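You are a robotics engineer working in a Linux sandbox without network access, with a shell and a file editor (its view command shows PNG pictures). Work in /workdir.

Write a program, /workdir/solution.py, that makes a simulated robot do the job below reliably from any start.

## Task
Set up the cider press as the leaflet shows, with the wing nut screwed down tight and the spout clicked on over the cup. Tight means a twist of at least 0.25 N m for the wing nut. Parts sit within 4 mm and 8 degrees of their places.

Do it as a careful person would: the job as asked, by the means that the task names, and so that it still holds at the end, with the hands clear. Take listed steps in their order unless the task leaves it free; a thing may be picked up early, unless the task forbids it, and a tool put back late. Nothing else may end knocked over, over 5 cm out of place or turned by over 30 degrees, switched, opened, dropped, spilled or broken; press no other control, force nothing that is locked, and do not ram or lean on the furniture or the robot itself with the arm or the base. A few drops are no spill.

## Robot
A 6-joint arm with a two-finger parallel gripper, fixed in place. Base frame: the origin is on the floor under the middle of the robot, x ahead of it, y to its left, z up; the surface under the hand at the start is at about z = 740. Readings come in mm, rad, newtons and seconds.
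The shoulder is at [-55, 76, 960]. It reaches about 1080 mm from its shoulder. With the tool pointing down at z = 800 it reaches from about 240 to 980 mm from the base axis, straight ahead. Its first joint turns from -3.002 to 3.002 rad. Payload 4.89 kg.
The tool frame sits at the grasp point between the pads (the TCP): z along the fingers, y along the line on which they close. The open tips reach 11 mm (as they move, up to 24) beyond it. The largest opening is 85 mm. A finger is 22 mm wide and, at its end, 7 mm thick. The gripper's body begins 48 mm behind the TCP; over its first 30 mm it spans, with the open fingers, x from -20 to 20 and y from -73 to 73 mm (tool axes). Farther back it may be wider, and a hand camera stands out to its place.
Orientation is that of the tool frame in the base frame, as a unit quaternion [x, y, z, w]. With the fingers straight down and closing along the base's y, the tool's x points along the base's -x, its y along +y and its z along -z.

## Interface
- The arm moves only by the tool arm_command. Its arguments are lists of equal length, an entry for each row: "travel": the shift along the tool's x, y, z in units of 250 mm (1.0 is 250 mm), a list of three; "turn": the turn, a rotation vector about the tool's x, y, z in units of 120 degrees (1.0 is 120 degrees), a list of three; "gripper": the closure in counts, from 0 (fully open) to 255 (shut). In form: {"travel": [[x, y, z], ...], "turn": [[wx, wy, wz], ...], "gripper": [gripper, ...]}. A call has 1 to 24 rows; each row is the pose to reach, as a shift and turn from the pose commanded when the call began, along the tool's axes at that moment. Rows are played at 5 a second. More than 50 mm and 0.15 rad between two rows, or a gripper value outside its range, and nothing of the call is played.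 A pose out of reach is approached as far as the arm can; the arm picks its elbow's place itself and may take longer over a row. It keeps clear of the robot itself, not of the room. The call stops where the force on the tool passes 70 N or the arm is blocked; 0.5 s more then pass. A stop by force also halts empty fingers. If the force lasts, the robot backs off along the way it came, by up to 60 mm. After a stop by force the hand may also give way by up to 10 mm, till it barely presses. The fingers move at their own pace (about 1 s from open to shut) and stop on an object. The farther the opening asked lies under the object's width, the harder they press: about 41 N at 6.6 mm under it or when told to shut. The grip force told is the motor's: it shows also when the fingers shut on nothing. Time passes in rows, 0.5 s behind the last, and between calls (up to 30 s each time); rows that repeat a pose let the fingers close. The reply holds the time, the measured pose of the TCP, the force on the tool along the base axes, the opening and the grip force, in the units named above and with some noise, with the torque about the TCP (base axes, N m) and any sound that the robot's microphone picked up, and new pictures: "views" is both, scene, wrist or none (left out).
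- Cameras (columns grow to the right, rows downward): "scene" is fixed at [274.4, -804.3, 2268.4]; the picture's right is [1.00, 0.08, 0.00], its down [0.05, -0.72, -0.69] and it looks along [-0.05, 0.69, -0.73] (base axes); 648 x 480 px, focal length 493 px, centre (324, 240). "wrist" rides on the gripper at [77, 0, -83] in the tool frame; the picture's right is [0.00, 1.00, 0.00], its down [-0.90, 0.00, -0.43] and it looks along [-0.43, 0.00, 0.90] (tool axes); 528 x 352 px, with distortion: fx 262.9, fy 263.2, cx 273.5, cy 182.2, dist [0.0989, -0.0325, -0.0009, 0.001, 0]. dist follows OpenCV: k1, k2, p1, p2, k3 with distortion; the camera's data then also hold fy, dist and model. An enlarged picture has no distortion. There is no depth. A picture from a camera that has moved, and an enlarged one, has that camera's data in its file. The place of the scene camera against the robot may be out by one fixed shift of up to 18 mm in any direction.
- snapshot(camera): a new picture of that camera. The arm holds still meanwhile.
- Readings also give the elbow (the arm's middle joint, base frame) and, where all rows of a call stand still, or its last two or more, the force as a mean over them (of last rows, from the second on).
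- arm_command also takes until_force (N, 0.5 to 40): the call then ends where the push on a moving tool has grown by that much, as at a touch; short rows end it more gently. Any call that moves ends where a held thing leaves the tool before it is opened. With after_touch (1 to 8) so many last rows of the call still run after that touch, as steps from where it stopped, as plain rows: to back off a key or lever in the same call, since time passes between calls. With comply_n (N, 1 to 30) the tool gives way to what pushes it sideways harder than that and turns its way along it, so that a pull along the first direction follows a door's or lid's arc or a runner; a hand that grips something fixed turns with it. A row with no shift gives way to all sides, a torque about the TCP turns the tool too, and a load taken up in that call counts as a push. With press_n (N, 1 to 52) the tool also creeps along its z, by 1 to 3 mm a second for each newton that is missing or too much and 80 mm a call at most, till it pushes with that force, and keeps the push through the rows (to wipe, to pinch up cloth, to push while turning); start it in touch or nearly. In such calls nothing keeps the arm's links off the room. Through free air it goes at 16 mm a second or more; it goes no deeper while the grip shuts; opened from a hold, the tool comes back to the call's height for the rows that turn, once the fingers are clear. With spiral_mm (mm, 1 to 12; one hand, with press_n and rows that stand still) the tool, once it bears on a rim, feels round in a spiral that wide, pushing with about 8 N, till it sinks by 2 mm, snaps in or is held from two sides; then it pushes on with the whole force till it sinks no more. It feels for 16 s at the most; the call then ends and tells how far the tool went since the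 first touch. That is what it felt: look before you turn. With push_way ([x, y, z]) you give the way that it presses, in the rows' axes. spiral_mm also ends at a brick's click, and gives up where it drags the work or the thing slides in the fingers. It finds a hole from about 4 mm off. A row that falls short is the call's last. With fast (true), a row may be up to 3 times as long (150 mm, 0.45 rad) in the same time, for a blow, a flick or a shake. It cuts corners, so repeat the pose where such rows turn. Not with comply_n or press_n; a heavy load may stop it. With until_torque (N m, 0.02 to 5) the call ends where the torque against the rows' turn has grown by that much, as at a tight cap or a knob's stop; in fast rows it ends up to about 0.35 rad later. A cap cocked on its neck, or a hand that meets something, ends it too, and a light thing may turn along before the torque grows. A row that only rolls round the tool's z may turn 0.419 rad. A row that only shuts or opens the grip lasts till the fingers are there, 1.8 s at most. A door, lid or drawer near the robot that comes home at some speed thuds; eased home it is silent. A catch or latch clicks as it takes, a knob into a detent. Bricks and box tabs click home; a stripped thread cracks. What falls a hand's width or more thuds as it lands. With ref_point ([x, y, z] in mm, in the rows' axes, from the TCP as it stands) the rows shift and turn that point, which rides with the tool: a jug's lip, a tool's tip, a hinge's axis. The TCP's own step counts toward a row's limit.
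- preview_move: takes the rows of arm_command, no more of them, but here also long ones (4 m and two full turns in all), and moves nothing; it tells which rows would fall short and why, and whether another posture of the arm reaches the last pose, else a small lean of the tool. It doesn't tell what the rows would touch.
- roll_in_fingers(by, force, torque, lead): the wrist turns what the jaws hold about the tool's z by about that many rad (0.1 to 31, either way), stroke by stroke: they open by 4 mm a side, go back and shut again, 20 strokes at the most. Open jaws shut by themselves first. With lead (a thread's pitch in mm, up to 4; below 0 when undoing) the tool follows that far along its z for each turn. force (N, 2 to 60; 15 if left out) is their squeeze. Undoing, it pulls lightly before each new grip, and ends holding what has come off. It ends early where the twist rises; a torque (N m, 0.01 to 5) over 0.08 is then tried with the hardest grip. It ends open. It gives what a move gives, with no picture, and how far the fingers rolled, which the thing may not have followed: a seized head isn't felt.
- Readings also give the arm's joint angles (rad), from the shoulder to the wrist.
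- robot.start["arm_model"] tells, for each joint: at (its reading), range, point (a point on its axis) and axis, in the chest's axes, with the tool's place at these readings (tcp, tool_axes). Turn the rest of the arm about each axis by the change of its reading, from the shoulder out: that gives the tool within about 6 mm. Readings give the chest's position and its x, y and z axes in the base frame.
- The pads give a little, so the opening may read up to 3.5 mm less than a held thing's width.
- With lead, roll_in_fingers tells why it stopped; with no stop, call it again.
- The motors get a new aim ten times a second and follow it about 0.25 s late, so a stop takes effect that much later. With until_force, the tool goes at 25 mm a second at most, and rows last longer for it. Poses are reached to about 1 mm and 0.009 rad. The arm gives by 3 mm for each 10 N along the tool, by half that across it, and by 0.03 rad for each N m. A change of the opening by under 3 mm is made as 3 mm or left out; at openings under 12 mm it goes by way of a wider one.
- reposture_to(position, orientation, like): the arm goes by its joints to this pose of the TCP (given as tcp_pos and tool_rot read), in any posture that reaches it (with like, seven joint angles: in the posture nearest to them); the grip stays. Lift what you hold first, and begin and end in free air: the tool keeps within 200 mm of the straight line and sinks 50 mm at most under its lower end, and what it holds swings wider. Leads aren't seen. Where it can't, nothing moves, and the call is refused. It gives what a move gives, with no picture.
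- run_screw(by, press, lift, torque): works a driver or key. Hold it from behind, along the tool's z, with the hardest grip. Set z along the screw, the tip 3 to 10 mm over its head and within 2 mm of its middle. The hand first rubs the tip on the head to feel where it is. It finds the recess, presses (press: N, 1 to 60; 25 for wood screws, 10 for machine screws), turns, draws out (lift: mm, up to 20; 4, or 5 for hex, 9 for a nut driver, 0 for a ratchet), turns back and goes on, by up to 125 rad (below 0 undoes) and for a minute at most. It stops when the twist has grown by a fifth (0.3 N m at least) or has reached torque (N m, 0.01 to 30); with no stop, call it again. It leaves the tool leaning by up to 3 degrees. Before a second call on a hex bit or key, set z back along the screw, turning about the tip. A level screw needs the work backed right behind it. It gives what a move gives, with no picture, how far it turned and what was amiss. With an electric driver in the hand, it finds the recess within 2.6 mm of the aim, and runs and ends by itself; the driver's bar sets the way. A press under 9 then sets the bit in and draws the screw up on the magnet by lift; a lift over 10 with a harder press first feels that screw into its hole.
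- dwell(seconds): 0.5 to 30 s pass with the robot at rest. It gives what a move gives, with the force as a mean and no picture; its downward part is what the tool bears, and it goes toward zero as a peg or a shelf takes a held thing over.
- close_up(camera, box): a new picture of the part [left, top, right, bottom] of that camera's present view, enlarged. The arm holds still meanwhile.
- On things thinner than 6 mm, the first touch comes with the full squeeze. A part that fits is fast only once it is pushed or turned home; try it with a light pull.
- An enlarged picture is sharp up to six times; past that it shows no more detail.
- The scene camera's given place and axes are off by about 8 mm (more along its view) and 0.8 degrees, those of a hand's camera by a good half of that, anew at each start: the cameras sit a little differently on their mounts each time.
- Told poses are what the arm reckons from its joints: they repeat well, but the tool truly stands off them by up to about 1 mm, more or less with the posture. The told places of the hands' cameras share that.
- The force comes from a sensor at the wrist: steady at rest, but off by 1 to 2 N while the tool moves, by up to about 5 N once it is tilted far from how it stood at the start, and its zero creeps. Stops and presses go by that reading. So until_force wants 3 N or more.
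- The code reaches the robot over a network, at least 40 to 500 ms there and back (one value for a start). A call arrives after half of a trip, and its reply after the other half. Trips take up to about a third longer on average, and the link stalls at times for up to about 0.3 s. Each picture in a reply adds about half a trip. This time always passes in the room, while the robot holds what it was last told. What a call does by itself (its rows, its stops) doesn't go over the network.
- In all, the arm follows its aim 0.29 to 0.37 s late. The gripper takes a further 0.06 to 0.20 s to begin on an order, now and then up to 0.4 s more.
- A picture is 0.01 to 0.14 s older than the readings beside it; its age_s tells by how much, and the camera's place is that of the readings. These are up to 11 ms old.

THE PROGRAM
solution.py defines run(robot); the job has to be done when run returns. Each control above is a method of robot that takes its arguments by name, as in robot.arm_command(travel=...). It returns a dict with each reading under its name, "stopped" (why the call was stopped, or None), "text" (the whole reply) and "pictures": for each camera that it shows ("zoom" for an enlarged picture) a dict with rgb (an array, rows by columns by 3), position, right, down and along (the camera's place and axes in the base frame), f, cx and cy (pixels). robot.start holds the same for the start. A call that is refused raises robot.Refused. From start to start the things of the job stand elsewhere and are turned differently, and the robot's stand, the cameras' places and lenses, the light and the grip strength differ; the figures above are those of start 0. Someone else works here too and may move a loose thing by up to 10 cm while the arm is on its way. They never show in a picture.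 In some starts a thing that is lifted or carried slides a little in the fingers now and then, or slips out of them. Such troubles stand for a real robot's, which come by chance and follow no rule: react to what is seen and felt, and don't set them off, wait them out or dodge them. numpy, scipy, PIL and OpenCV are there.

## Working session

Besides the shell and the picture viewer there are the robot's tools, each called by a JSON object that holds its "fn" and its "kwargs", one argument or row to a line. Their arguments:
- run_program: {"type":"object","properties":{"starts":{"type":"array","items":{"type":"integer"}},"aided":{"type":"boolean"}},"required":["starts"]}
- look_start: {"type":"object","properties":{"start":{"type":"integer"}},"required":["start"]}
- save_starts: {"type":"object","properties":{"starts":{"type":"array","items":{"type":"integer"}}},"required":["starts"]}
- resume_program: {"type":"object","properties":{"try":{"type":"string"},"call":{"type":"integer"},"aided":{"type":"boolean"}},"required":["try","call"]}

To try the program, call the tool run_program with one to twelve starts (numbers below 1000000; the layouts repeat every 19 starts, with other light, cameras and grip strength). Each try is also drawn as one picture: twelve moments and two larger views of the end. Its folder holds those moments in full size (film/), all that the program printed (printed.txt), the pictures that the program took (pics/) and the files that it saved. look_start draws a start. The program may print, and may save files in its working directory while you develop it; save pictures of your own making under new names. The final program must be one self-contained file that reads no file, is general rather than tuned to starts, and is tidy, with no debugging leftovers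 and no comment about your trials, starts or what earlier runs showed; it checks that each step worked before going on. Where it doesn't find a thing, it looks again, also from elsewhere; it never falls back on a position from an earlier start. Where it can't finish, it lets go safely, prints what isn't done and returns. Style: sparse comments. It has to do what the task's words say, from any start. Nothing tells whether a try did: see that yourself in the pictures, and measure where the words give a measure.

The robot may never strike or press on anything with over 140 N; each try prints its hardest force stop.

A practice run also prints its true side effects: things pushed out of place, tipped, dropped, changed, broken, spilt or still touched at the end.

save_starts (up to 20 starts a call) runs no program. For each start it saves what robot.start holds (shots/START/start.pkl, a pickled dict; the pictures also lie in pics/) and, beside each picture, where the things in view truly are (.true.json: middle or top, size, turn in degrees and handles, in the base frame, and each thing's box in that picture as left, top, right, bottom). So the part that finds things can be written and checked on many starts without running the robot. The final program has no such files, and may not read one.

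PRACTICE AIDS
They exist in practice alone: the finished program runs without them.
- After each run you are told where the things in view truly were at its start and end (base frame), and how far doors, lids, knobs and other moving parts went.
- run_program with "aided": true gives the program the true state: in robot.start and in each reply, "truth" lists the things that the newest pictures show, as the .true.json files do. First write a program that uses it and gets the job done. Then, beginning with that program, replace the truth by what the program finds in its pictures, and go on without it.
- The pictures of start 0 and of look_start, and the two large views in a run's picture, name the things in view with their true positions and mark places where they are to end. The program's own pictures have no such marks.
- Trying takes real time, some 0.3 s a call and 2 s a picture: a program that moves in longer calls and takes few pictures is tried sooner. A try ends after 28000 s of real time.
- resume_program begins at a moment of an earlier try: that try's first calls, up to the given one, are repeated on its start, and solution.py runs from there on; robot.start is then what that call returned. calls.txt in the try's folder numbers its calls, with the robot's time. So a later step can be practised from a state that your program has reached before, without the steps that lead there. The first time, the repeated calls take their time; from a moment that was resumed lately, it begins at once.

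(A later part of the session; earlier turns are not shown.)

```bash
cd /workdir; cat src/a_geom.py src/b_parts.py src/c_view.py
```

```text
"""Sets up the cider press: finds each part by fitting its outline in the hand camera's
pictures, plans a grip that is free at both ends, and seats the part by touch."""
import itertools

import cv2
import numpy as np
from scipy.spatial.transform import Rotation

X, Y, Z = np.eye(3)


# ---------------------------------------------------------------- poses

def turn(vector):
    return Rotation.from_rotvec(vector).as_matrix()


def about(axis, degrees):
    return turn(np.radians(degrees) * np.asarray(axis, float))


def rotvec(R):
    return Rotation.from_matrix(R).as_rotvec()


def pose(p=(0, 0, 0), R=np.eye(3)):
    T = np.eye(4)
    T[:3, :3], T[:3, 3] = R, p
    return T


def flat(x, y, z, heading=0.0):
    return pose((x, y, z), about(Z, heading))


def inv(T):
    return pose(-T[:3, :3].T @ T[:3, 3], T[:3, :3].T)


def put(T, points):
    return np.asarray(points, float) @ T[:3, :3].T + T[:3, 3]


def moved(T, shift):
    return pose(T[:3, 3] + shift, T[:3, :3])


def nudged(T, d):
    return pose(T[:3, 3] + d[:3], turn(d[3:]) @ T[:3, :3])


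def apart(T, U):
    """The nudge that takes U to T."""
    return np.r_[T[:3, 3] - U[:3, 3], rotvec(T[:3, :3] @ U[:3, :3].T)]


def lever(offset):
    """Turns a small nudge about one point into the same nudge about a point this far from it."""
    M = np.eye(6)
    M[:3, 3:] = np.cross(offset, np.eye(3))
    return M


def heading(T):
    return np.degrees(np.arctan2(T[1, 0], T[0, 0]))


def lean(T):
    return np.degrees(np.arccos(np.clip(T[2, 2], -1, 1)))


def wrap(angle, period=360.0):
    return (angle + period / 2) % period - period / 2


def norm(v):
    return np.linalg.norm(v, axis=-1)


def unit(v):
    return v / np.maximum(norm(v), 1e-12)[..., None]


# ---------------------------------------------------------------- shapes

def prism(outline, lo, hi, axes='xyz'):
    """An outline in the first two axes, drawn out from lo to hi along the third."""
    n = len(outline)
    v = np.array([(a, b, c) for c in (lo, hi) for a, b in outline], float)
    faces = [list(range(n))[::-1], list(range(n, 2 * n))]
    faces += [[i, (i + 1) % n, (i + 1) % n + n, i + n] for i in range(n)]
    return v[:, [axes.index(a) for a in 'xyz']], faces


def box(x0, x1, y0, y1, z0, z1):
    return prism([(x0, y0), (x1, y0), (x1, y1), (x0, y1)], z0, z1)


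def lathe(profile, n=32, span=None):
    """A closed (radius, height) profile swept round z, fully or over a span of degrees."""
    m = len(profile)
    a = np.radians(np.linspace(*span, n + 1) if span else np.arange(n) * 360 / n)
    v = np.array([(r * np.cos(t), r * np.sin(t), z) for t in a for r, z in profile])
    faces = [[i * m + j, (i + 1) % len(a) * m + j, (i + 1) % len(a) * m + (j + 1) % m, i * m + (j + 1) % m]
             for i in range(n) for j in range(m)]
    if span:
        faces += [list(range(m)), list(range(n * m, n * m + m))[::-1]]
    return v, faces


def placed(solid, T):
    return put(T, solid[0]), solid[1]


def both_ways(solid):
    return [solid, placed(solid, flat(0, 0, 0, 180))]


def mirrored(half):
    return list(half) + [(-a, b) for a, b in half[::-1]]


class Shape:
    """A union of closed solids, with what is needed to tell which edges a camera sees."""

    def __init__(self, *solids):
        self.solids = solids
        verts, faces = [], []
        for v, fs in solids:
            volume = sum(np.linalg.det(v[[f[0], f[i], f[i + 1]]]) for f in fs for i in range(1, len(f) - 1))
            faces += [[i + len(verts) for i in (f if volume > 0 else f[::-1])] for f in fs]
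            verts += list(v)
        self.v = v = np.array(verts)
        fan = np.array([(k, f[0], f[i], f[i + 1]) for k, f in enumerate(faces) for i in range(1, len(f) - 1)])
        self.owner, self.tris = fan[:, 0], fan[:, 1:]
        a, b, c = v[self.tris].transpose(1, 0, 2)
        area = np.cross(b - a, c - a)
        total = np.zeros((len(faces), 3))
        np.add.at(total, self.owner, area)
        self.normals = unit(total)
        self.anchors = v[[f[0] for f in faces]]
        self.signs = np.sign(np.sum(area * self.normals[self.owner], 1))
        sides = {}
        for k, f in enumerate(faces):
            for i, j in zip(f, f[1:] + f[:1]):
                sides.setdefault((min(i, j), max(i, j)), []).append(k)
        self.edges, self.sides = np.array(list(sides)), np.array(list(sides.values()))
        self.sharp = np.sum(self.normals[self.sides[:, 0]] * self.normals[self.sides[:, 1]], 1) < 0.85
        self.middle = (v.min(0) + v.max(0)) / 2
        self.radius = norm(v - self.middle).max()
        self.clouds = {}

    def facing(self, eye):
        return np.sum(self.normals * (eye - self.anchors), 1) > 0

    def hides(self, eye, points, slack=0.5):
        use = self.facing(eye)[self.owner]
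        a, b, c = (self.v[self.tris[use]] - eye).transpose(1, 0, 2)
        sign = self.signs[use]
        d = points - eye
        d = (d * (1 - slack / norm(d))[:, None]).astype(np.float32)
        hit = np.ones((len(d), len(a)), bool)
        for p, q in ((a, b), (b, c), (c, a)):
            hit &= d @ (np.cross(p, q) * sign[:, None]).T.astype(np.float32) < 0
        n = self.normals[self.owner[use]]
        hit &= d @ n.T.astype(np.float32) < np.sum(n * a, 1)
        return hit @ sign > 0.5

    def outline(self, eye, spacing):
        """Points on the edges seen from eye, as (edge, share of its length)."""
        front = self.facing(eye)[self.sides]
        edge = np.flatnonzero((front[:, 0] != front[:, 1]) | (front[:, 0] & self.sharp))
        a, b = self.v[self.edges[edge]].transpose(1, 0, 2)
        length = norm(np.cross(b - a, unit(a - eye))) + 1e-9
        ends = np.cumsum(length)
        at = np.arange(spacing / 2, ends[-1], spacing)
        i = np.searchsorted(ends, at)
        edge, share = edge[i], 1 - (ends[i] - at) / length[i]
        seen = ~self.hides(eye, self.on(edge, share)[0])
        return edge[seen], share[seen]

    def on(self, edge, share):
        a, b = self.v[self.edges[edge]].transpose(1, 0, 2)
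        return a + (b - a) * share[:, None], unit(b - a)

    def cloud(self, step=2.5):
        """Points all over the surface."""
        if step not in self.clouds:
            points = []
            for i, j in self.edges:
                n = int(norm(self.v[i] - self.v[j]) / step) + 2
                points.append(np.linspace(self.v[i], self.v[j], n))
            for k in np.flatnonzero(self.normals[:, 2] > 0.9):
                corners = self.v[self.tris[self.owner == k]]
                lo, hi = corners.min((0, 1)), corners.max((0, 1))
                grid = np.mgrid[lo[0]:hi[0]:2 * step, lo[1]:hi[1]:2 * step].reshape(2, -1).T
                count = np.zeros(len(grid))
                for tri, sign in zip(corners[:, :, :2], self.signs[self.owner == k]):
                    e, d = np.roll(tri, -1, 0) - tri, grid[:, None] - tri
                    count += sign * np.all(sign * (e[:, 0] * d[..., 1] - e[:, 1] * d[..., 0]) > 0, 1)
                grid = grid[count > 0.5]
                points.append(np.c_[grid, np.full(len(grid), (lo[2] + hi[2]) / 2)])
            points = np.vstack(points)
            self.clouds[step] = points[np.unique(np.round(points / step * 1.5), axis=0, return_index=True)[1]]
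        return self.clouds[step]


# ---------------------------------------------------------------- the press and its parts (mm)

def notched(length, top):
    return [(13, top), (14, top - 4), (34, top - 4), (35.1, top), (length, top)]


def hubbed(radius, thickness, hub):
    return Shape(lathe([(7.7, 0), (radius, 0), (radius, thickness), (hub, thickness), (hub, 20), (8.7, 20), (7.7, 19)], 32))


def tray_shape(a, b):
    def ring(inset):
        r = 18 - inset
        return [(sx * (a - 18) + r * np.cos(t), sy * (b - 18) + r * np.sin(t))
                for k, (sx, sy) in enumerate(((1, 1), (-1, 1), (-1, -1), (1, -1)))
                for t in np.radians(90 * k + np.linspace(0, 90, 5))]
    rings = [[(x, y, z) for x, y in ring(inset)] for inset, z in ((3, 0), (0, 10), (2, 14), (6, 14), (10, 6))]
    n = len(rings[0])
    faces = [[k * n + i, k * n + (i + 1) % n, (k + 1) * n + (i + 1) % n, (k + 1) * n + i] for k in range(4) for i in range(n)]
    return Shape((np.vstack(rings), faces + [list(range(n))[::-1], list(range(4 * n, 5 * n))]))


POST_TOP = 223.4
RING_Y = -124.2
ARC = np.radians(np.linspace(9, 171, 19))
SHAPES = {
    'stand': Shape(
        box(-90, 90, -158, 90, 0, 13),
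        lathe([(78, 67), (82.3, 67), (82.3, 83.1), (78, 83.1)], 30, (-78.75, 258.75)),
        lathe([(0.01, 62), (80.6, 62), (80.6, 67.1), (0.01, 67.1)]),
        lathe([(0.01, 67), (7, 67), (7, 218.8), (4.55, POST_TOP), (0.01, POST_TOP)], 16),
        placed(lathe([(23, 13), (28.2, 13), (28.2, 17.3), (24.2, 17.3), (23, 15.5)], 24), flat(0, RING_Y, 0)),
        prism(mirrored([(17.9, 57.8), (17.9, 77.4), (14.95, 77.4), (14.95, 63.2)]), -94.2, -79, 'xzy'),
        *[solid for k in (1, -1) for solid in both_ways(
            prism([(13.1 * k, 67), (13.1 * k, 83), (9.5 * k, 83), (7.15 * k, 79), (7.15 * k, 67)], 66, 78, 'yzx'))]),
    'drain plate': hubbed(62.4, 4, 10.5),
    'basket': Shape(
        *[placed(box(54.1, 59.9, -7.7, 7.7, 0, 75), flat(0, 0, 0, 18 * i)) for i in range(20)],
        lathe([(12, 1), (54.1, 1), (54.1, 56.3), (12, 56.3)], 20),
        *both_ways(box(44.6, 54.1, -7, 7, 56, 72.2)), *both_ways(box(59.9, 74, -6.1, 6.1, 2.8, 19.6))),
    'half board': Shape(
        prism(52.5 * np.c_[np.cos(ARC), np.sin(ARC)], 0, 13.6),
        prism(mirrored(notched(40.25, 28) + [(40.25, 13.6)]), 14.9, 33.05, 'xzy')),
    'block': Shape(prism(mirrored(notched(41.15, 22) + [(x, 22 - z) for x, z in notched(41.15, 22)[::-1]]),
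                         -9.08, 9.08, 'xzy')),
    'pressure plate': hubbed(33.1, 7, 14.05),
    'wing nut': Shape(
        lathe([(7.4, 0), (14.15, 0), (14.15, 20), (8.5, 20), (7.4, 18.9)], 24),
        *both_ways(prism([(12.5, 2.4), (34.8, 13), (37.2, 26), (26.1, 29), (12.5, 20)], -3.55, 3.55, 'xzy'))),
    'cup': Shape(lathe([(0.01, 0), (22, 0), (22, 7.4), (26.6, 16.5), (27.6, 31), (27.65, 40), (24.5, 40),
                        (19.1, 4.9), (0.01, 4.9)], 28)),
    'spout': Shape(prism(mirrored([(6.1, -17.4), (14, -9.4), (14, 18)]), 0, 3.1),
                   box(11.1, 14, -1.9, 17, 3.1, 24), box(-14, -11.1, -1.9, 17, 3.1, 24)),
    'tray': tray_shape(145, 135),
}
# The turn after which a thing looks the same again; 0 for round ones.
PERIOD = {'stand': 360, 'drain plate': 0, 'basket': 180, 'half board': 360, 'block': 180, 'pressure plate': 0,
          'wing nut': 180, 'cup': 0, 'spout': 360, 'tray': 180}


# ---------------------------------------------------------------- pictures

BINS = 12


def edge_maps(image):
    """For each of BINS directions, how surely an edge of that direction passes through each pixel."""
    gx, gy = (cv2.Sobel(image, cv2.CV_32F, *d, scale=1 / 8) for d in ((1, 0), (0, 1)))
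    a, b = np.sum(gx * gx - gy * gy, 2), np.sum(2 * gx * gy, 2)
    power = np.hypot(a, b) + 1e-9
    size = np.sqrt(power)
    ridge = np.clip(1.6 * size / (cv2.dilate(size, np.ones((5, 5))) + 1e-6) - 0.45, 0, 1)
    strength = np.clip((size - 0.012) / 0.07, 0, 1) ** 0.5 * ridge
    angles = np.arange(BINS) * 2 * np.pi / BINS
    return [(200 * strength * np.maximum((a * np.cos(t) + b * np.sin(t)) / power, 0) ** 3).astype(np.uint8) for t in angles]


def bin_of(ways):
    return np.round((np.arctan2(ways[:, 1], ways[:, 0]) / np.pi + 0.5) * BINS).astype(int) % BINS


class View:
    """A picture without distortion; told is the camera's pose as the robot gives it."""

    def __init__(self, picture):
        self.told = pose(picture['position'], np.column_stack([picture[k] for k in ('right', 'down', 'along')]))
        self.told[:3, :3] = Rotation.from_matrix(self.told[:3, :3]).as_matrix()
        self.f = np.array([picture['f'], picture.get('fy', picture['f'])], float)
        self.c = np.array([picture['cx'], picture['cy']], float) - 0.5
        rgb = np.ascontiguousarray(picture['rgb'])
        if np.any(picture.get('dist', 0)):
            K = np.array([[self.f[0], 0, self.c[0]], [0, self.f[1], self.c[1]], [0, 0, 1]])
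            rgb = cv2.undistort(rgb, K, np.array(picture['dist'], float))
        self.rgb = rgb
        self.size = np.array(rgb.shape[1::-1])
        self.tone = np.log(cv2.GaussianBlur(rgb.astype(np.float32), (0, 0), 0.8) + 25)
        self.maps, self.blockers = {}, []
        self.correct(np.eye(4))

    def correct(self, mount):
        self.T = self.told @ mount
        self.eye = self.T[:3, 3]

    def local(self, points):
        return (points - self.eye) @ self.T[:3, :3]

    def pixel(self, points):
        q = self.local(points)
        return q[..., :2] / np.maximum(q[..., 2:], 1.0) * self.f + self.c

    def ground(self, pixels, z):
        xy = (np.asarray(pixels, float) - self.c) / self.f
        d = np.concatenate([xy, np.ones_like(xy[..., :1])], -1) @ self.T[:3, :3].T
        return self.eye + d * (z - self.eye[2]) / d[..., 2:]

    def inside(self, pixels, margin=3):
        return np.all((pixels > margin) & (pixels < self.size - 1 - margin), -1)

    def scale(self, point):
        """Pixels to the millimetre there."""
        return self.f[0] / max(self.local(point)[2], 30.0)

    def edges(self, width):
        """The edge maps, smeared over this many pixels and with an empty border."""
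        if width not in self.maps:
            if width == 0:
                self.maps[0] = edge_maps(self.tone)
            else:
                disc = cv2.getStructuringElement(cv2.MORPH_ELLIPSE, (2 * width - 1, 2 * width - 1))
                maps = [cv2.GaussianBlur(cv2.dilate(m, disc), (0, 0), 0.6 * width) for m in self.edges(0)]
                self.maps[width] = np.pad(maps, ((0, 0), (1, 1), (1, 1)))
        return self.maps[width]

    def sample(self, image, pixels):
        return cv2.remap(image, pixels.astype(np.float32), None, cv2.INTER_LINEAR, borderMode=cv2.BORDER_REPLICATE)


class Trace:
    """The visible edge points of a posed shape in one view, and the picture's edges beside them."""

    def __init__(self, view, shape, T, blockers=(), count=350):
        self.view = view
        eye = put(inv(T), view.eye)
        spacing = max(2.5 / view.scale(put(T, shape.middle)), shape.radius * 12 / count)
        edge, share = shape.outline(eye, spacing)
        world = put(T, shape.on(edge, share)[0])
        seen = view.inside(view.pixel(world), 6) & (view.local(world)[:, 2] > 20)
        for other, U in (*view.blockers, *blockers):
            seen[seen] = ~other.hides(put(inv(U), view.eye), put(inv(U), world[seen]))
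        self.edge, self.share = edge[seen], share[seen]
        self.points, self.ways = shape.on(self.edge, self.share)
        self.shown = seen.mean() if len(seen) else 0.0

    def match(self, T, reach):
        """For each point: the offset in pixels to the likeliest edge within reach, and its strength."""
        view = self.view
        self.world = put(T, self.points)
        self.at = view.pixel(self.world)
        way = unit(view.pixel(put(T, self.points + 0.2 * self.ways)) - self.at)
        self.across = way[:, ::-1] * [1, -1]
        k = int(np.ceil(reach)) + 3
        steps = np.arange(-k, k + 1.0)
        line = self.at[:, None] + steps[:, None] * self.across[:, None]
        rows = [view.sample(view.tone, line + s * way[:, None]) for s in (-2, 0, 2)]
        band = sum(rows) / 3
        slope = norm(band[:, 2:] - band[:, :-2]) / 2
        slope -= 0.5 * norm(rows[2] - rows[0])[:, 1:-1] / 4
        mid, left, right = slope[:, 1:-1], slope[:, :-2], slope[:, 2:]
        offset = steps[2:-2] + 0.5 * (right - left) / np.maximum(2 * mid - left - right, 1e-6)
        peak = (mid >= left) & (mid > right) & (np.abs(offset) <= reach + 0.5)
        strength = np.where(peak, np.clip((mid - 0.008) / 0.06, 0, None) ** 0.5, 0)
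        merit = np.minimum(strength, 1.6) * np.exp(-0.5 * (np.where(peak, offset, 0) / (0.6 * reach + 0.3)) ** 2)
        best = merit.argmax(1)
        i = np.arange(len(best))
        self.strength = np.minimum(strength[i, best], 1) * view.inside(self.at)
        self.offset = np.where(self.strength > 0, offset[i, best], 0)

    def weights(self, width):
        return self.strength / (1 + (self.offset / width) ** 2) ** 2

    def slopes(self):
        """How the offset across each edge changes with a shift of its point, in base axes."""
        q = self.view.local(self.world)
        g = self.across * self.view.f / q[:, 2:]
        return np.c_[g, -np.sum(g * q[:, :2], 1) / q[:, 2]] @ self.view.T[:3, :3].T
```

```bash
cd /workdir; cat src/d_fit.py src/e_arm.py src/e_hand.py; cat dev/hooks.py
```

```text
def agreement(trace, T):
    """For each point of a trace, how well an edge in the picture bears it out (0 to 1)."""
    width = max(0.8, 0.3 * trace.view.scale(T[:3, 3]))
    trace.match(T, 2 * width)
    return trace.strength * np.exp(-0.5 * (trace.offset / width) ** 2)


def traces_of(shape, T, views, blockers, count):
    return [t for t in (Trace(view, shape, T, blockers, count) for view in views) if len(t.points) > 12]


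def search(traces, T, spread, size):
    """The best pose near T, out of a swarm that is drawn together round by round."""
    random = np.random.default_rng(0)
    tables = []
    for t in traces:
        t.match(T, 1)
        use = np.linspace(0, len(t.at) - 1, min(len(t.at), 220 // len(traces) + 30)).astype(int)
        flow = [t.view.pixel(put(nudged(T, 0.01 * d), t.points[use])) - t.at[use] for d in spread.T]
        tables.append((t.view, t.at[use] + 1.5, bin_of(t.across[use, ::-1] * [-1, 1]), np.float32(flow) * 100))
    scale = np.mean([t.view.scale(T[:3, 3]) for t in traces])
    effect = np.mean([np.sqrt(np.mean(flow ** 2, (1, 2))) for *_, flow in tables], 0) + 1e-9
    swarm = random.normal(size=(6000, 6)).astype(np.float32)
    swarm[0] = 0
    for share in (1, 0.7, 0.5, 0.35, 0.25):
        width = int(np.clip(round(share * scale * np.clip(size / 25, 1.2, 2.5)), 1, 9))
        merit = -0.004 * np.sum(swarm ** 2, 1)
        for view, at, bins, flow in tables:
            i, j = (np.clip((at[:, k] + swarm @ flow[..., k]).astype(int), 0, view.size[k] + 1) for k in (0, 1))
            merit += view.edges(width)[bins, j, i].mean(1) / 200 / len(tables)
        best = swarm[np.argsort(-merit)[:80]]
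        jitter = random.normal(size=(2000, 6)) * np.minimum(0.5, 0.6 * width / effect)
        swarm = np.vstack([best, np.repeat(best, 25, 0) + jitter]).astype(np.float32)
    return nudged(T, spread @ best[0])


def fit(shape, belief, views, doubt, frame=None, blockers=(), count=350):
    """Moves a shape onto the edges in the views. doubt: how far it may be from the belief, in mm along
    and degrees about the frame's axes. Returns the pose and how well the pictures bear it out."""
    frame = pose(belief[:3, 3]) if frame is None else frame
    spread = lever(belief[:3, 3] - frame[:3, 3]) @ np.kron(np.eye(2), frame[:3, :3])
    spread = spread * np.maximum(np.r_[doubt[:3], np.radians(doubt[3:])], 1e-4)
    prior = np.linalg.inv(spread @ spread.T)
    traces = traces_of(shape, belief, views, blockers, count)
    if not traces:
        return belief, 0.0
    T = search(traces, belief, spread, shape.radius)
    traces = traces_of(shape, T, views, blockers, count)
    if not traces:
        return T, 0.0
    for reach in (1.5, 1.5, 1.2, 1, 0.8, 0.8, 0.6, 0.6):
        A = prior.copy()
        b = -prior @ apart(T, belief)
        for t in traces:
            pixels = max(1.5, reach * t.view.scale(T[:3, 3]))
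            t.match(T, pixels)
            g = t.slopes()
            J = np.c_[g, np.cross(t.world - T[:3, 3], g)]
            w = t.weights(max(0.8, pixels / 2)) * min(1, 80 / len(g)) / max(1, pixels / 3) ** 2
            A += J.T @ (J * w[:, None])
            b += J.T @ (w * t.offset)
        T = nudged(T, np.linalg.solve(A, b))
    return T, float(np.concatenate([agreement(t, T) for t in traces]).mean())


class Plan:
    """A view redrawn as seen from straight above, level by level, as maps of edge direction."""

    def __init__(self, view, z, cell, around=None, extent=900):
        self.view, self.z, self.cell, self.maps = view, z, cell, {}
        w, h = view.size
        corners = view.ground([(0, 0), (w, 0), (w, h), (0, h)], z)[:, :2]
        middle = view.ground((w / 2, h / 2), z) if around is None else np.r_[around[:2], z]
        self.lo = np.maximum(corners.min(0), middle[:2] - extent)
        hi = np.maximum(np.minimum(corners.max(0), middle[:2] + extent), self.lo + 4 * cell)
        self.grid = np.stack(np.meshgrid(*[np.arange(a, b, cell) for a, b in zip(self.lo, hi)]), -1)
        blur = 0.4 * cell * view.scale(middle)
        self.tone = cv2.GaussianBlur(view.tone, (0, 0), blur) if blur > 0.8 else view.tone

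    def edges(self, level):
        if level not in self.maps:
            at = self.view.pixel(np.dstack([self.grid, np.full(self.grid.shape[:2], self.z + level)]))
            maps = edge_maps(self.view.sample(self.tone, at))
            self.maps[level] = [cv2.dilate(m * self.view.inside(at), np.ones((3, 3))) for m in maps]
        return self.maps[level]

    def candidates(self, shape, period, count, rest=np.eye(4), headings=None):
        """The best places for a shape that stands at this height, by its edges as seen from above."""
        eye = put(inv(rest), put(rest, shape.middle) + [0.3, 0.2, 3000])
        points, ways = shape.on(*shape.outline(eye, max(2 * self.cell, shape.radius / 14)))
        points, ways = put(rest, points), ways @ rest[:3, :3].T
        keep = np.flatnonzero(np.abs(ways[:, 2]) < 0.7)
        keep = keep[np.linspace(0, len(keep) - 1, min(len(keep), 160)).astype(int)]
        points, ways = points[keep], ways[keep]
        middle = put(rest, shape.middle) * [1, 1, 0]
        points = points - middle
        pad = int(norm(points[:, :2]).max() / self.cell) + 2
        levels = (np.round(points[:, 2] / 4) * 4).astype(int)
        maps = {k: [np.pad(m, pad) for m in self.edges(k)] for k in set(levels)}
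        h, w = self.grid.shape[:2]
        best, best_heading = np.zeros((h, w), np.uint16), np.zeros((h, w))
        if headings is None:
            headings = np.linspace(0, period, max(1, int(np.radians(period) * pad / 2.5)), endpoint=False)
        for angle in headings:
            R = about(Z, angle)
            cells = np.round(points @ R.T / self.cell).astype(int) + pad
            total = np.zeros((h, w), np.uint16)
            for (i, j, _), level, k in zip(cells, levels, bin_of(ways @ R.T)):
                total += maps[level][k][j:j + h, i:i + w]
            best_heading[total > best] = angle
            np.maximum(best, total, out=best)
        smooth = cv2.GaussianBlur(best.astype(np.float32), (0, 0), 0.7) + best
        found = []
        for _ in range(count):
            j, i = np.unravel_index(smooth.argmax(), smooth.shape)
            T = flat(*self.grid[j, i], self.z, best_heading[j, i]) @ pose(-middle) @ rest
            found.append((T, best[j, i] / 200 / len(points)))
            cv2.circle(smooth, (int(i), int(j)), max(3, pad // 4), 0, -1)
        return found


def fit_mount(shape, T, views, mount):
    """Finds how the camera really sits on the hand, and the pose of a level shape seen in all views."""
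    sigma = np.r_[[1e3, 1e3, 5], [1e-5, 1e-5, 10], [6] * 3, np.radians([0.6] * 3)]
    marks = [(view, seen, shape.v[::max(1, len(shape.v) // 60)]) for view, seen in views]
    start = T

    def step(rows):
        nonlocal T, mount
        A = np.diag(sigma ** -2.0)
        b = -A @ np.r_[T[:3, 3] - start[:3, 3], 0, 0, 0, mount[:3, 3], rotvec(mount[:3, :3])]
        for view, world, g, offset, w in rows:
            local = g @ view.T[:3, :3]
            J = np.c_[g, np.cross(world - T[:3, 3], g), -local, -np.cross(view.local(world), local)]
            A += J.T @ (J * w[:, None])
            b += J.T @ (w * offset)
        d = np.linalg.solve(A, b)
        T, mount = nudged(T, d[:6]), mount @ pose(d[6:9], turn(d[9:]))
        for view, _ in views:
            view.correct(mount)

    local = [view.local(put(seen, points)) for view, seen, points in marks]
    for _ in range(4):
        rows = []
        for (view, _, points), q in zip(marks, local):
            world = put(T, points)
            miss = q - view.local(world)
            for k, weight in enumerate((1, 1, 0.3)):
                g = np.tile(view.T[:3, k], (len(world), 1))
                rows.append((view, world, g, miss[:, k], np.full(len(world), 0.1 * weight)))
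        step(rows)
    traces = [Trace(view, shape, T, count=700) for view, _ in views]
    for reach in (2, 2, 1.5, 1.5, 1, 1, 1, 0.8, 0.8, 0.8):
        rows = []
        for t in traces:
            pixels = max(1.5, reach * t.view.scale(T[:3, 3]))
            t.match(T, pixels)
            rows.append((t.view, t.world, t.slopes(), t.offset, t.weights(max(0.8, pixels / 2)) * 80 / len(t.world)))
        step(rows)
    return T, mount, [float(agreement(t, T).mean()) for t in traces]


# ---------------------------------------------------------------- arm

JITTER = np.diag([0.45] * 3 + [0.004] * 3) ** 2


class Trouble(Exception):
    """The job can't go on."""


class Slip(Exception):
    """The held part has left the fingers."""


def upright(bearing, tilt=0.0, toward=None):
    """The tool pointing down with its camera looking along bearing, the tips leaning out by tilt."""
    way = bearing if toward is None else toward
    return about(about(Z, way) @ -Y, tilt) @ about(Z, bearing) @ np.diag([-1.0, 1, -1])


def counts(width):
    return int(np.clip(round((85.3 - width) / 0.337), 0, 255))


class Arm:
    def __init__(self, robot):
        self.robot = robot
        start = robot.start
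        model = start['arm_model']
        p = np.array(model['point']) + start['chest position']
        tcp = np.array(model['tcp']) + start['chest position']
        side, along = np.array(model['axis'][1]), np.array(model['tool_axes'][2])
        self.base = p[0]
        self.hand = (tcp - p[5]) @ along
        self.offset = (p[5] - p[0]) @ side
        self.link = abs((tcp - p[4]) @ np.array(model['axis'][5]))
        self.stretch = norm(np.cross(p[3] - p[1], side)) + norm(np.cross(p[4] - p[3], side))
        self.roll_limit = model['range'][6][1] - 0.06
        self.read(start)
        self.aim, self.doubt, self.grip = self.T, JITTER, counts(self.width)
        told = View(start['pictures']['wrist'])
        self.lens = inv(self.T) @ told.told
        self.focal, self.centre, self.frame = told.f, told.c + 0.5, told.size
        self.mount, self.holds = np.eye(4), None

    def read(self, reply):
        self.T = pose(reply['tcp_pos'], Rotation.from_quat(reply['tool_rot']).as_matrix())
        self.force, self.moment = np.array(reply['force']), np.array(reply['moment'])
        self.width, self.squeeze = reply['gripper_width'], reply['grip_force']
        self.stopped, self.text = reply['stopped'], reply['text']
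        return reply

    def wrist(self, p, z):
        w = p - self.hand * z - self.base
        q = np.arctan2(w[1], w[0]) - np.arcsin(min(1.0, self.offset / norm(w[:2])))
        side = np.array([-np.sin(q), np.cos(q), 0])
        return w, side, unit(np.cross(z, side))

    def roll(self, T):
        out = self.wrist(T[:3, 3], T[:3, 2])[2]
        return np.arctan2(T[:3, 1] @ out, T[:3, 1] @ np.cross(out, T[:3, 2]))

    def spare(self, T):
        """How much reach is left at this pose; below zero where the arm can't take it."""
        if abs(self.roll(T)) > self.roll_limit:
            return -100.0
        w, side, out = self.wrist(T[:3, 3], T[:3, 2])
        span = norm(np.cross(w - self.link * out, side))
        return min(self.stretch - 8 - span, span - 230)

    def within_reach(self, T):
        """The pose, drawn in toward the base or out from it as far as the arm needs."""
        way = unit((T[:3, 3] - self.base) * [1, 1, 0]) * (-1 if norm(T[:2, 3]) > 600 else 1)
        shifts = (moved(T, way * d) for d in range(0, 240, 3))
        return T if abs(self.roll(T)) > self.roll_limit else next((U for U in shifts if self.spare(U) > 0), T)

    def between(self, A, B, step=45.0, free=False, turning=0.13):
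        """Rows from A to B. The hand turns about the vertical, the way round that the wrist allows."""
        D = B[:3, :3] @ A[:3, :3].T
        twist = np.arctan2(D[1, 0] - D[0, 1], D[0, 0] + D[1, 1])
        swing = rotvec(D @ turn(-twist * Z))
        if abs(twist) > 0.3:
            allowed = np.arctan2(*B[1::-1, 3]) - np.arctan2(*A[1::-1, 3]) + self.roll(A) - self.roll(B)
            twist = allowed + wrap(twist - allowed, 2 * np.pi)
        shift = B[:3, 3] - A[:3, 3]
        n = int(max(norm(shift) / step, (abs(twist) + norm(swing)) / turning) * (5 if free else 1)) + 1
        poses = [pose(A[:3, 3] + shift * s, turn(swing * s) @ turn(twist * s * Z) @ A[:3, :3])
                 for s in np.arange(1, n) / n] + [B]
        if not free:
            return poses
        poses = [self.within_reach(T) for T in poses[:-1]] + [B]
        rows = [A]
        for T, ahead in zip(poses, poses[1:]):
            D = inv(rows[-1]) @ ahead
            if norm(D[:3, 3]) > step or norm(rotvec(D[:3, :3])) > turning:
                rows.append(T)
        return rows[1:] + [B]

    def follow(self, rows, in_air):
        """Keeps track of the commanded pose, which the tool meets only to about a millimetre."""
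        before, self.aim = self.aim, rows[-1]
        if self.stopped:
            fine = [T for A, B in zip([before] + rows, rows) for T in self.between(A, B, 0.1, turning=0.002)]
            self.aim = min(fine, key=lambda T: norm(apart(self.T, T) * [1, 1, 1, 100, 100, 100]))
            self.doubt = self.doubt + np.outer(*[apart(rows[-1], before) / (len(fine) + 1) * 5] * 2)
        carried = lever(self.aim[:3, 3] - before[:3, 3])
        self.doubt = carried @ self.doubt @ carried.T + JITTER / 100
        miss = apart(self.T, self.aim)
        if (in_air or self.stopped) and (norm(miss[:3]) > 4 or norm(miss[3:]) > 0.04):
            self.aim, self.doubt = self.T, JITTER
        elif in_air:
            gain = self.doubt @ np.linalg.inv(self.doubt + JITTER)
            self.aim, self.doubt = nudged(self.aim, gain @ miss), self.doubt - gain @ self.doubt

    def play(self, poses, in_air=False, **options):
        while poses:
            steps = [inv(self.aim) @ T for T in poses[:24]]
            steps = list(itertools.takewhile(lambda D: norm(rotvec(D[:3, :3])) < 1.7, steps))
            rows, poses = poses[:len(steps)], poses[len(steps):]
            self.read(self.robot.arm_command(
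                travel=[(D[:3, 3] / 250).tolist() for D in steps],
                turn=[(rotvec(D[:3, :3]) / np.radians(120)).tolist() for D in steps],
                gripper=[self.grip] * len(steps), **options))
            self.follow(rows, in_air and not self.stopped)
            if self.holds and (self.width < self.holds - 5 or 'left the tool' in self.text):
                self.holds = None
                raise Slip
            if self.stopped or (poses and norm(apart(self.aim, rows[-1]) * [1, 1, 1, 300, 300, 300]) > 4):
                return False
        return True

    def go(self, *targets, step=45.0, free=False, **options):
        rows, last = [], self.aim
        for T in targets:
            rows += self.between(last, T, step, free)
            last = T
        return self.play(rows + [last], in_air=not options, **options)

    def lift(self, height, step=25.0):
        self.go(self.within_reach(moved(self.aim, height * Z)), step=step)

    def nudge(self, shift):
        self.play([moved(self.aim, shift)] * 2)

    def jaws(self, width):
        self.grip, self.holds = counts(width), None
        self.play([self.aim])

    def grasp(self, width):
        """Shuts on something of this width. Returns whether it is there."""
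        self.jaws(width - 12)
        if -4 < self.width - width < 2.5 and self.squeeze > 5:
            self.holds = self.width
        return bool(self.holds)

    def look(self, points=None, margin=0.0):
        """An enlarged picture from the hand's camera that takes in these points."""
        lo, hi = np.zeros(2), self.frame.astype(float)
        if points is not None:
            q = put(inv(self.T @ self.lens @ self.mount), points)
            q[:, 2] = np.maximum(q[:, 2], 30)
            at = q[:, :2] / q[:, 2:] * self.focal + self.centre
            pad = margin * self.focal[0] / np.median(q[:, 2])
            a, b = np.clip(at.min(0) - pad, lo, hi), np.clip(at.max(0) + pad, lo, hi)
            half = self.frame / 2 * np.clip(((b - a) / self.frame).max(), 1 / 6, 1)
            middle = np.clip((a + b) / 2, half, hi - half)
            lo, hi = middle - half, middle + half
        reply = self.robot.close_up(camera='wrist', box=[float(v) for v in (*lo, *hi)])
        view = View(reply['pictures']['zoom'])
        # The camera's told place may be shifted against the tool's; only its axes are taken as told.
        view.told[:3, 3] = self.T[:3, 3] + view.told[:3, :3] @ self.lens[:3, :3].T @ self.lens[:3, 3]
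        view.correct(self.mount)
        return view

    def aimed(self, point, R, distance, below=0.0):
        """The tool's pose that has the point this far from the camera, and so many degrees under its axis."""
        ray = self.lens[:3, :3] @ about(X, -below) @ Z
        return pose(point - R @ (self.lens[:3, 3] + distance * ray), R)



# ---------------------------------------------------------------- hand

def tip_reach(width):
    """How far the fingertips stand beyond the TCP at this opening."""
    return np.sqrt(57.5 ** 2 - (37 - (85.4 - min(width, 85.4)) / 2) ** 2) - 33


def finger_boxes(width):
    e, y = tip_reach(width), width / 2
    one = [(-11, 11, y, y + 7, e - 38, e), (-7.5, 7.5, y, y + 13.5, e - 40, e - 6),
           (-15, 15, y, y + 34, e - 55, e - 39), (-20, 20, min(y, 12), y + 22, -50, e - 43),
           (-15, 15, y, min(y + 46, 75), -50, e - 53)]
    return one + [(a, b, -d, -c, f, g) for a, b, c, d, f, g in one]


BODY = [(-20, 20, -73, 73, -95, -48), (-55, -30, -17, 17, -125, -85),
        (64, 90, -15, 15, -115, -84), (76, 100, -15, 15, -122, -95), (30, 80, -15, 15, -132, -104)]


def fingers_shape(width):
    return Shape(*[box(*b) for b in finger_boxes(width + 1)])


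def hand_corners(T, width):
    boxes = finger_boxes(width) + BODY
    return put(T, [p for b in boxes for p in itertools.product(b[:2], b[2:4], b[4:])])


def clearance(T, width, points):
    """The least distance from the hand at pose T to these points."""
    q = put(inv(T), points).astype(np.float32)
    q = q[(np.abs(q[:, 0] - 20) < 100) & (np.abs(q[:, 1]) < 95) & (q[:, 2] < 45)]
    if not len(q):
        return 20.0
    least = np.maximum(norm(q[:, :2]) - np.where(q[:, 2] > -150, 39, 58), q[:, 2] + 92).min()
    boxes = np.float32(finger_boxes(width) + BODY)
    out = np.maximum(boxes[:, None, ::2] - q, q - boxes[:, None, 1::2])
    return float(min(20, least, (norm(np.maximum(out, 0)) + np.minimum(out.max(2), 0)).min()))


def grip(centre, bearing, tilt, tip, width):
    """The tool's pose in a part's frame. The jaws close across bearing on that width, the pads' ends are
    centred over centre, and their lowest corner is at the height tip."""
    R = upright(bearing, tilt)
    end = np.array([*centre, tip + 11 * abs(np.sin(np.radians(tilt)))])
    return pose(end - tip_reach(width) * R[:, 2], R)
import glob,json,pickle,time,os
for f in sorted(glob.glob('/workdir/src/*.py')): exec(compile(open(f).read(),f,'exec'))
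np.set_printoptions(precision=2,suppress=True,linewidth=200)
STATE={'calls':0,'pic':0,'clock':0}
def note(*a):
    print('[%d p%d]'%(STATE['calls'],STATE['pic']),*[round(float(x),2) if isinstance(x,(float,np.floating)) else (np.array(x) if isinstance(x,list) else x) for x in a],flush=True)
class Spy:
    def __init__(s,r): s.r=r; s.start=r.start; s.Refused=r.Refused
    def __getattr__(s,n):
        f=getattr(s.r,n)
        def g(**k):
            STATE['calls']+=1; rep=f(**k)
            if n=='close_up': STATE['pic']+=1
            if 'truth' in rep and rep['truth']: STATE['truth']=rep['truth']
            with open('log.txt','a') as o: o.write('[%d] %s %s\n   %s\n'%(STATE['calls'],n,{a:b for a,b in k.items() if a not in('travel','turn','gripper')},rep['text'].replace('\n',' | ')[:700]))
            return rep
        return g
_fit=fit
def fit(shape,belief,views,doubt,axes=None,blockers=(),count=350):
    T,sc=_fit(shape,belief,views,doubt,axes,blockers,count)
    v=views[-1]
    if not hasattr(v,'dbg'): v.dbg=STATE['pic']; v.items={}
    if sc>0.3 or len(v.items)==0: v.items[(id(shape),tuple(np.round(belief[:2,3]/15)))]=(shape,T,blockers)
    STATE['last']=v
    if STATE.get('drawn') is not None and STATE['drawn'] is not v: flush()
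    STATE['drawn']=v
    return T,sc
def flush():
    v=STATE.get('drawn')
    if v is None: return
    im=(255*(v.rgb/255.)**0.8).astype(np.uint8)[...,::-1].copy()
    for sh,T,bl in v.items.values():
        t=Trace(v,sh,T,bl,count=600)
        for p in v.pixel(put(T,t.points)): cv2.circle(im,tuple(np.round(p*8).astype(int)),4,(0,255,0),-1,cv2.LINE_AA,3)
    cv2.imwrite('fit_%03d.jpg'%v.dbg,im)
def save(job,name):
    r=job.arm.robot; job.arm.robot=None
    pickle.dump((dict(job.arm.__dict__),job.stand,[(t.kind,t.T,t.score) for t in job.things],[(t.kind,t.T) for t in job.fitted],job.held and (job.held.kind,job.held.T),getattr(job,'widths',None)),open(name+'.pkl','wb')); job.arm.robot=r
    note('CHECKPOINT',name)
def load(robot,path):
    a,stand,things,fitted,held,widths=pickle.load(open(path,'rb'))
    job=Job.__new__(Job); job.arm=Arm.__new__(Arm); job.arm.__dict__.update(a); job.arm.robot=robot
    job.stand=stand; job.things=[Thing(*t) for t in things]; job.fitted=[Thing(*t) for t in fitted]; job.held=held and Thing(*held); job.doubted=[]; job.zero=0; job.arm.holds=a.get('holds'); job.widths=widths
    job.press=Shape(*SHAPES['stand'].solids,*[placed(s,t.T) for t in job.fitted for s in t.shape.solids])
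    job.arm.read(robot.dwell(seconds=0.5))
    return job
```

```bash
cd /workdir; sed -n 1,330p src/f_job.py
```

```text
# ---------------------------------------------------------------- the job

class Thing:
    def __init__(self, kind, T, score=0.0):
        self.kind, self.T, self.score, self.shape = kind, T, score, SHAPES[kind]

    @property
    def middle(self):
        return put(self.T, self.shape.middle)

    def cloud(self):
        return put(self.T, self.shape.cloud())


# The leaflet's steps: the part, its seat in the stand's frame, and the height at which it first meets something.
STEPS = [('drain plate', flat(0, 0, 67), POST_TOP), ('basket', flat(0, 0, 71), POST_TOP),
         ('half board', flat(0, 0, 130.8), 146), ('half board', flat(0, 0, 130.8, 180), 146),
         ('block', flat(24, 0, 150.8, 90), 158.8), ('block', flat(-24, 0, 150.8, 90), 158.8),
         ('block', flat(0, 24, 164.8), 172.8), ('block', flat(0, -24, 164.8), 172.8),
         ('pressure plate', flat(0, 0, 186.8), POST_TOP), ('wing nut', flat(0, 0, 206.5), POST_TOP),
         ('cup', flat(0, RING_Y, 14.4), 17.3), ('spout', flat(0, -99, 64), 77.4)]
TRAY_FLOOR = 6.0
SURE = 0.42
PITCH = 1.75
SNUG, TWIST = 0.12, 0.45


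def grips(kind):
    """Ways to hold a part: (cost, tool pose in the part's frame, width held, least opening)."""
    ways = []

    def add(cost, centre, bearing, tilt, tip, width, gap):
        ways.append((cost, grip(centre, bearing, tilt, tip, width), width, width + gap))

    if kind == 'drain plate':
        add(0, (0, 0), 0, 33, 5.2, 21, 8)
    elif kind == 'basket':
        for side, tilt in itertools.product((1, -1), (-33, 33, -37, 37)):
            add(0.1 * (tilt > 0) + abs(tilt) / 40, (52.25, 7.5 * side * np.sign(tilt)), 90 * side, tilt, 60.6, 15.3, 7)
    elif kind in ('half board', 'block'):
        y, tip, along = (24, 15.2, 18) if kind == 'half board' else (0, 9.7, 24)
        for side, bearing, tilt in itertools.product((1, -1), (0, 180), (18, 26, 34, 42)):
            low = (side > 0) == (bearing == 180)
            add(tilt / 40 + 0.5 * low, (side * along, y), bearing, tilt if low else -tilt, tip, 18.1, 5)
    elif kind == 'pressure plate':
        for tilt in (0, -12, 12, -24, 24, -36):
            add(abs(tilt) / 30, (0, 0), 0, tilt, 8.5, 28.1, 8)
    elif kind == 'wing nut':
        for tilt in (0, -12, 12, -24, 24):
            add(abs(tilt) / 6, (0, 0), 90, tilt, 14, 74.4, 10)
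    elif kind == 'cup':
        for tilt in (0, 12, -12, 24, -24):
            add(abs(tilt) / 30, (0, 0), 0, tilt, 21, 55.2, 10)
    else:
        for bearing, tilt in ((90, 0), (90, 10), (-90, -10), (90, 20), (-90, -20)):
            add(abs(tilt) / 30, (0, 3), bearing, tilt, 15.7, 28, 8)
    return ways


def alike(kind, T):
    """The poses that a part can't be told from."""
    return [T @ flat(0, 0, 0, a) for a in range(0, 360, PERIOD[kind] or 15)]


def way_up(T):
    """The direction nearest to the vertical in which the fingers slide off a part."""
    return unit(Z - T[2, 1] * T[:3, 1])


class Job:
    def __init__(self, robot):
        self.arm = Arm(robot)
        self.stand = flat(650, 250, 740)
        self.press = SHAPES['stand']
        self.things, self.fitted, self.doubted = [], [], []
        self.held, self.widths, self.zero = None, None, 0.0

    @property
    def table(self):
        return self.stand[2, 3]

    # ------------------------------------------------------------ moving

    def raised(self, T, height):
        points = hand_corners(T, self.arm.width)
        if self.held:
            points = np.vstack([points, put(T @ self.held.T, self.held.shape.v)])
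        return self.arm.within_reach(moved(T, Z * max(0, self.table + height - points[:, 2].min())))

    def travel(self, T):
        """Up, across above everything, and down to T."""
        arm, high = self.arm, POST_TOP + 25
        for _ in range(3):
            d = apart(T, arm.aim)
            if norm(d[:2]) < 12 and norm(d[3:]) < 0.15:
                arm.go(T)
            else:
                arm.go(self.raised(arm.aim, 90), self.raised(arm.aim, high), self.raised(T, high), self.raised(T, 90), T,
                       free=True)
            if arm.stopped:
                note('stopped', arm.text)
                arm.lift(30)
            elif norm(arm.T[:3, 3] - T[:3, 3]) < 4:
                return
        raise Trouble('the arm could not get to where it had to be')

    def vantage(self, point, distance, bearing, tilt=-12.0, below=-10.0):
        """Brings the camera to look at a point, leaning as much as the arm's reach calls for."""
        outward = np.cross(unit((point - self.arm.base) * [1, 1, 0]), Z)
        for extra, turned in itertools.product((0, 6, -6, 12, -12, 18, 24, 30, 36, 44), (0, 25, -25)):
            T = self.arm.aimed(point, about(outward, extra) @ upright(bearing + turned, tilt), distance, below)
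            if self.arm.spare(T) > 5 and abs(self.arm.roll(T)) < 2.8:
                return self.travel(T)
        self.travel(self.raised(self.arm.aimed(point, upright(0, 15), distance, below), POST_TOP + 25))

    # ------------------------------------------------------------ seeing

    def in_the_way(self, but=()):
        """What may hide things from the camera."""
        shapes = [(fingers_shape(self.arm.width), self.arm.T), (self.press, self.stand)]
        shapes += [(t.shape, t.T) for t in self.things if t.kind != 'tray']
        if self.held:
            shapes.append((self.held.shape, self.arm.T @ self.held.T))
        return [(shape, T) for shape, T in shapes if not any(T is U or shape is U for U in but)]

    def look(self, points=None, margin=0.0):
        view = self.arm.look(points, margin)
        view.blockers = self.in_the_way([self.press] + [t.T for t in self.things])
        return view

    def others(self, but=None):
        shapes = [(self.press, self.stand)] + [(t.shape, t.T) for t in self.things if t.kind != 'tray']
        return [(shape, T) for shape, T in shapes if T is not but]

    def spot_stand(self, view, doubt=4.0):
        found = [fit(self.press, T, [view], (doubt, doubt, doubt * 0.7, 0.3, 0.3, 2), count=600)
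                 for T, _ in Plan(view, self.table, 4.0).candidates(self.press, 360, 2)]
        T, score = max(found, key=lambda f: f[1])
        note('spot stand', T[:3, 3], heading(T), score)
        if score > SURE:
            self.stand = flat(*T[:2, 3], self.table, heading(T))
        return score > SURE

    def find_stand(self):
        for x, y in ((0, 0), (0, 120), (0, -120), (-100, 300), (50, -350), (-250, 0), (-400, 400), (0, -600)):
            self.vantage(self.stand[:3, 3] + [x, y, 0], 560, heading(self.stand) + 90 if self.fitted else 20, below=-12)
            if self.spot_stand(self.look(put(self.stand, self.press.v) + [x, y, 0], 170)):
                return
        raise Trouble('the press stand was not found')

    def calibrate(self):
        """Looks at the stand from all round, which tells how the camera sits on the hand."""
        stations = [(0, 0, 330), (180, 0, 330), (90, 25, 360), (45, -15, 380), (-90, -5, 260)]
        for _ in range(4):
            self.find_stand()
            views = []
            for bearing, tilt, distance in stations:
                self.vantage(put(self.stand, [0, -15, 90]), distance, heading(self.stand) + bearing, tilt, -8)
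                view = self.look(put(self.stand, self.press.v), 14)
                T, score = fit(self.press, self.stand, [view], (7, 7, 5, 0.6, 0.6, 1.2), count=600)
                note('calibration view', score)
                if score < SURE:
                    break
                views.append((view, T))
            else:
                T, mount, scores = fit_mount(self.press, self.stand, views, self.arm.mount)
                note('mount', mount[:3, 3], np.degrees(rotvec(mount[:3, :3])), T[:3, 3], heading(T), scores)
                if min(scores) > SURE:
                    self.stand, self.arm.mount = T, mount
                    return
        raise Trouble('the camera could not be set against the stand')

    def floor_at(self, point):
        on_tray = any(np.all(np.abs(put(inv(t.T), point)[:2]) < (138, 128)) for t in self.things if t.kind == 'tray')
        return self.table + TRAY_FLOOR * on_tray

    def missing(self, kind):
        total = 2 if kind == 'tray' else sum(step[0] == kind for step in STEPS)
        known = self.things + self.fitted + [self.held] * bool(self.held)
        return total - sum(t.kind == kind for t in known)

    def taken(self, new):
        """Whether a find stands where something else is known to be."""
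        if new.kind == 'tray':
            return any(t.kind == 'tray' and norm(t.middle - new.middle) < 240 for t in self.things)
        if sum(t.kind == new.kind and norm(t.middle - new.middle) < 8 for t in self.doubted) > 1:
            return True
        outlines = [cv2.convexHull(put(T, shape.v)[:, :2].astype(np.float32)) for shape, T in self.others()]
        own = cv2.convexHull(put(new.T, new.shape.v)[:, :2].astype(np.float32))
        return any(cv2.intersectConvexConvex(own, o)[0] > 0.3 * cv2.contourArea(own) for o in outlines)

    def detect(self, views):
        """Adds the missing things that these views show, the large ones first."""
        plans = {}
        for kind in ('tray', 'basket', 'drain plate', 'half board', 'pressure plate', 'cup', 'block', 'wing nut', 'spout'):
            wanted, shape, found = self.missing(kind), SHAPES[kind], []
            cell, z = (4.0, self.table) if kind == 'tray' else (1.5, self.table + TRAY_FLOOR / 2)
            for view in views if wanted > 0 else []:
                plan = plans.setdefault((id(view), cell), None) or Plan(view, z, cell, extent=380)
                plans[id(view), cell] = plan
                for T, merit in plan.candidates(shape, PERIOD[kind], wanted + 4):
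                    new = Thing(kind, T)
                    if merit < 0.4 or self.taken(new) or any(norm(new.middle - t.middle) < 4 for t in found):
                        continue
                    if kind != 'tray':
                        T = moved(T, Z * (self.floor_at(new.middle) - z))
                    doubt = (3, 3, 0 if kind == 'tray' else 1, 0, 0, 3 * bool(PERIOD[kind]))
                    new.T, new.score = fit(shape, T, views, doubt, blockers=self.others())
                    found.append(new)
            for new in sorted(found, key=lambda t: -t.score):
                if new.score > SURE - 0.04 and self.missing(kind) > 0 and not self.taken(new):
                    note('found', kind, put(inv(self.stand), new.middle), new.score)
                    self.things.append(new)

    def survey(self, round_=0):
        """Looks over the table on both sides of the stand; each round from somewhere else."""
        bearing, x, y = [(90, 295, -60), (40, 330, 20), (140, 250, -130), (90, 0, -60), (90, 600, -60), (-60, 300, 60)][round_]
        views = []
        for side in (-1, 1) if x else (1,):
            self.vantage(put(self.stand, [side * x, y, 0]), 520, heading(self.stand) + bearing, -10, -13)
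            tiles = [[[side * x + i * 215, y + j * 90 + k * 135, 10] for i in (-1, 1) for k in (-1, 1)] for j in (-1, 1)]
            views += [self.look(put(self.stand, tile)) for tile in tiles]
        self.detect(views)

    def look_round(self, point):
        self.vantage(point, 380, np.degrees(np.arctan2(*-self.arm.T[1::-1, 0])))
        self.detect([self.look([point], 150)])

    def refit(self, thing, views, doubt=3.0):
        """Fits a loose thing anew: lying flat, or else propped on something."""
        yaw = doubt * bool(PERIOD[thing.kind])
        others = self.others(thing.T)
        level = flat(*thing.T[:2, 3], self.floor_at(thing.middle), heading(thing.T))
        T, score = fit(thing.shape, level, views, (doubt, doubt, 0.6, 0.2, 0.2, yaw), blockers=others)
        U, propped = fit(thing.shape, thing.T, views, (doubt, doubt, 2.5, 6, 6, yaw), blockers=others)
        note('refit', thing.kind, score, propped, lean(U), U[2, 3] - level[2, 3], T[:3, 3] - thing.T[:3, 3])
        thing.T, thing.score = (U, propped) if propped > score + 0.05 else (T, score)
        return thing.score > SURE

    def measure_stand(self):
        """Finds the stand anew after it has moved."""
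        for _ in range(3):
            self.find_stand()
            views = []
            for bearing, tilt in ((90, 10), (0, 0), (180, 0)):
                self.vantage(put(self.stand, [0, -15, 90]), 370, heading(self.stand) + bearing, tilt, -12)
                views.append(self.look(put(self.stand, self.press.v), 14))
            T, score = fit(self.press, self.stand, views, (3, 3, 0.5, 0, 0, 1), count=900)
            note('measured stand', T[:3, 3] - self.stand[:3, 3], heading(T), score)
            if score > SURE:
                self.stand = flat(*T[:2, 3], self.table, heading(T))
                return
        raise Trouble('the press stand could not be measured')

    def check_stand(self, view):
        """The stand's pose as this view bears it out, or None if it has moved."""
        T, score = fit(self.press, self.stand, [view], (1.5, 1.5, 0.8, 0.15, 0.15, 0.6), count=1400)
        d = apart(T, self.stand)
        note('stand', d[:3], np.degrees(d[5]), score)
        if score > SURE and norm(d[:2]) < 2.5:
            seen = nudged(self.stand, 0.6 * d)
            self.stand = nudged(self.stand, 0.25 * d * [1, 1, 0, 0, 0, 1])
            return seen

    # ------------------------------------------------------------ taking

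    def press_cloud(self):
        return np.vstack([SHAPES['stand'].cloud()] + [t.cloud() for t in self.fitted])

    def room(self, T, widths, points, lifts=(0, 12, 30, 60)):
        """The least clearance on the way down to a pose."""
        points = points[norm(points[:, :2] - T[:2, 3]) < 230]
        least = min(hand_corners(T, w)[:, 2].min() for w in widths) - self.table
        for lift in lifts:
            for width in widths[:1] if lift else widths:
                if least > 0:
                    least = min(least, clearance(moved(T, lift * Z), width, points))
        return least

    def ease(self, T, lift):
        """A cost for how near a pose is to the arm's limits."""
        spare = min(self.arm.spare(T), self.arm.spare(moved(T, lift * Z)))
        return np.inf if spare < 0 else max(0, 1 - spare / 25) + 4 * max(0, abs(self.arm.roll(T)) - 2.4)

    def seating(self, kind, seat, entry, G, widths):
        """The best way round to seat a part that is held so: its cost and the seat."""
        points, options = put(self.stand, self.press_cloud()), []
        for U in alike('cup' if kind == 'wing nut' else kind, seat):
            T = self.stand @ U @ G
            backward = (self.stand[:3, :3].T @ -T[:3, 2])[1]
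            camera = (self.stand[:3, :3].T @ T[:3, 0])[1]
            options.append((self.ease(T, entry - seat[2, 3] + 20) + 2 * max(0, backward) + 0.2 * camera
                            + (kind == 'wing nut') * abs(self.arm.roll(T) + 1.7), U))
        best = (np.inf, seat)
        for cost, U in sorted(options, key=lambda o: o[0]):
            if cost < best[0]:
                cost += 3 * max(0, 0.8 - self.room(self.stand @ U @ G, widths, points))
                best = min(best, (cost, U), key=lambda b: b[0])
        return best

    def plan(self, things, seat, entry):
        """The best part to take and the grip for it: (thing, tool pose in its frame, width, opening)."""
        kind, best = things[0].kind, (np.inf, None)
        for cost, G, width, opening in sorted(grips(kind), key=lambda g: g[0]):
            if cost > best[0]:
                break
            cost += self.seating(kind, seat, entry, G, (opening, width))[0]
            for thing in things if cost < best[0] else []:
                points = np.vstack([put(self.stand, self.press_cloud())] + [t.cloud() for t in self.things if t is not thing])
                for U in alike(kind, thing.T):
                    T = U @ G
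                    total = cost + self.ease(T, 45) + 0.1 * norm(rotvec(T[:3, :3] @ self.arm.T[:3, :3].T))
                    for wide in (min(85, opening + 6), opening):
                        if total < best[0]:
                            room = self.room(T, (wide, width), points)
                            tight = 0.3 * (wide == opening) + max(0, 1 - room / 5) + 50 * (room < 0.5) - min(0, room)
                            if total + tight < best[0]:
                                best = (total + tight, (thing, inv(thing.T) @ T, width, wide))
        note('plan', kind, best[0])
        return best[1]

    def close_look(self, thing, views):
        """Looks at a thing and its neighbours from where the hand is; forgets what is gone."""
        views.append(self.look(put(thing.T, thing.shape.v), 45 if not views else 12))
        if len(views) == 1:
            for t in [t for t in self.things if t is not thing and t.kind != 'tray']:
                if Trace(views[0], t.shape, t.T, self.others(t.T)).shown > 0.7 and not self.refit(t, views):
                    self.things.remove(t)
```

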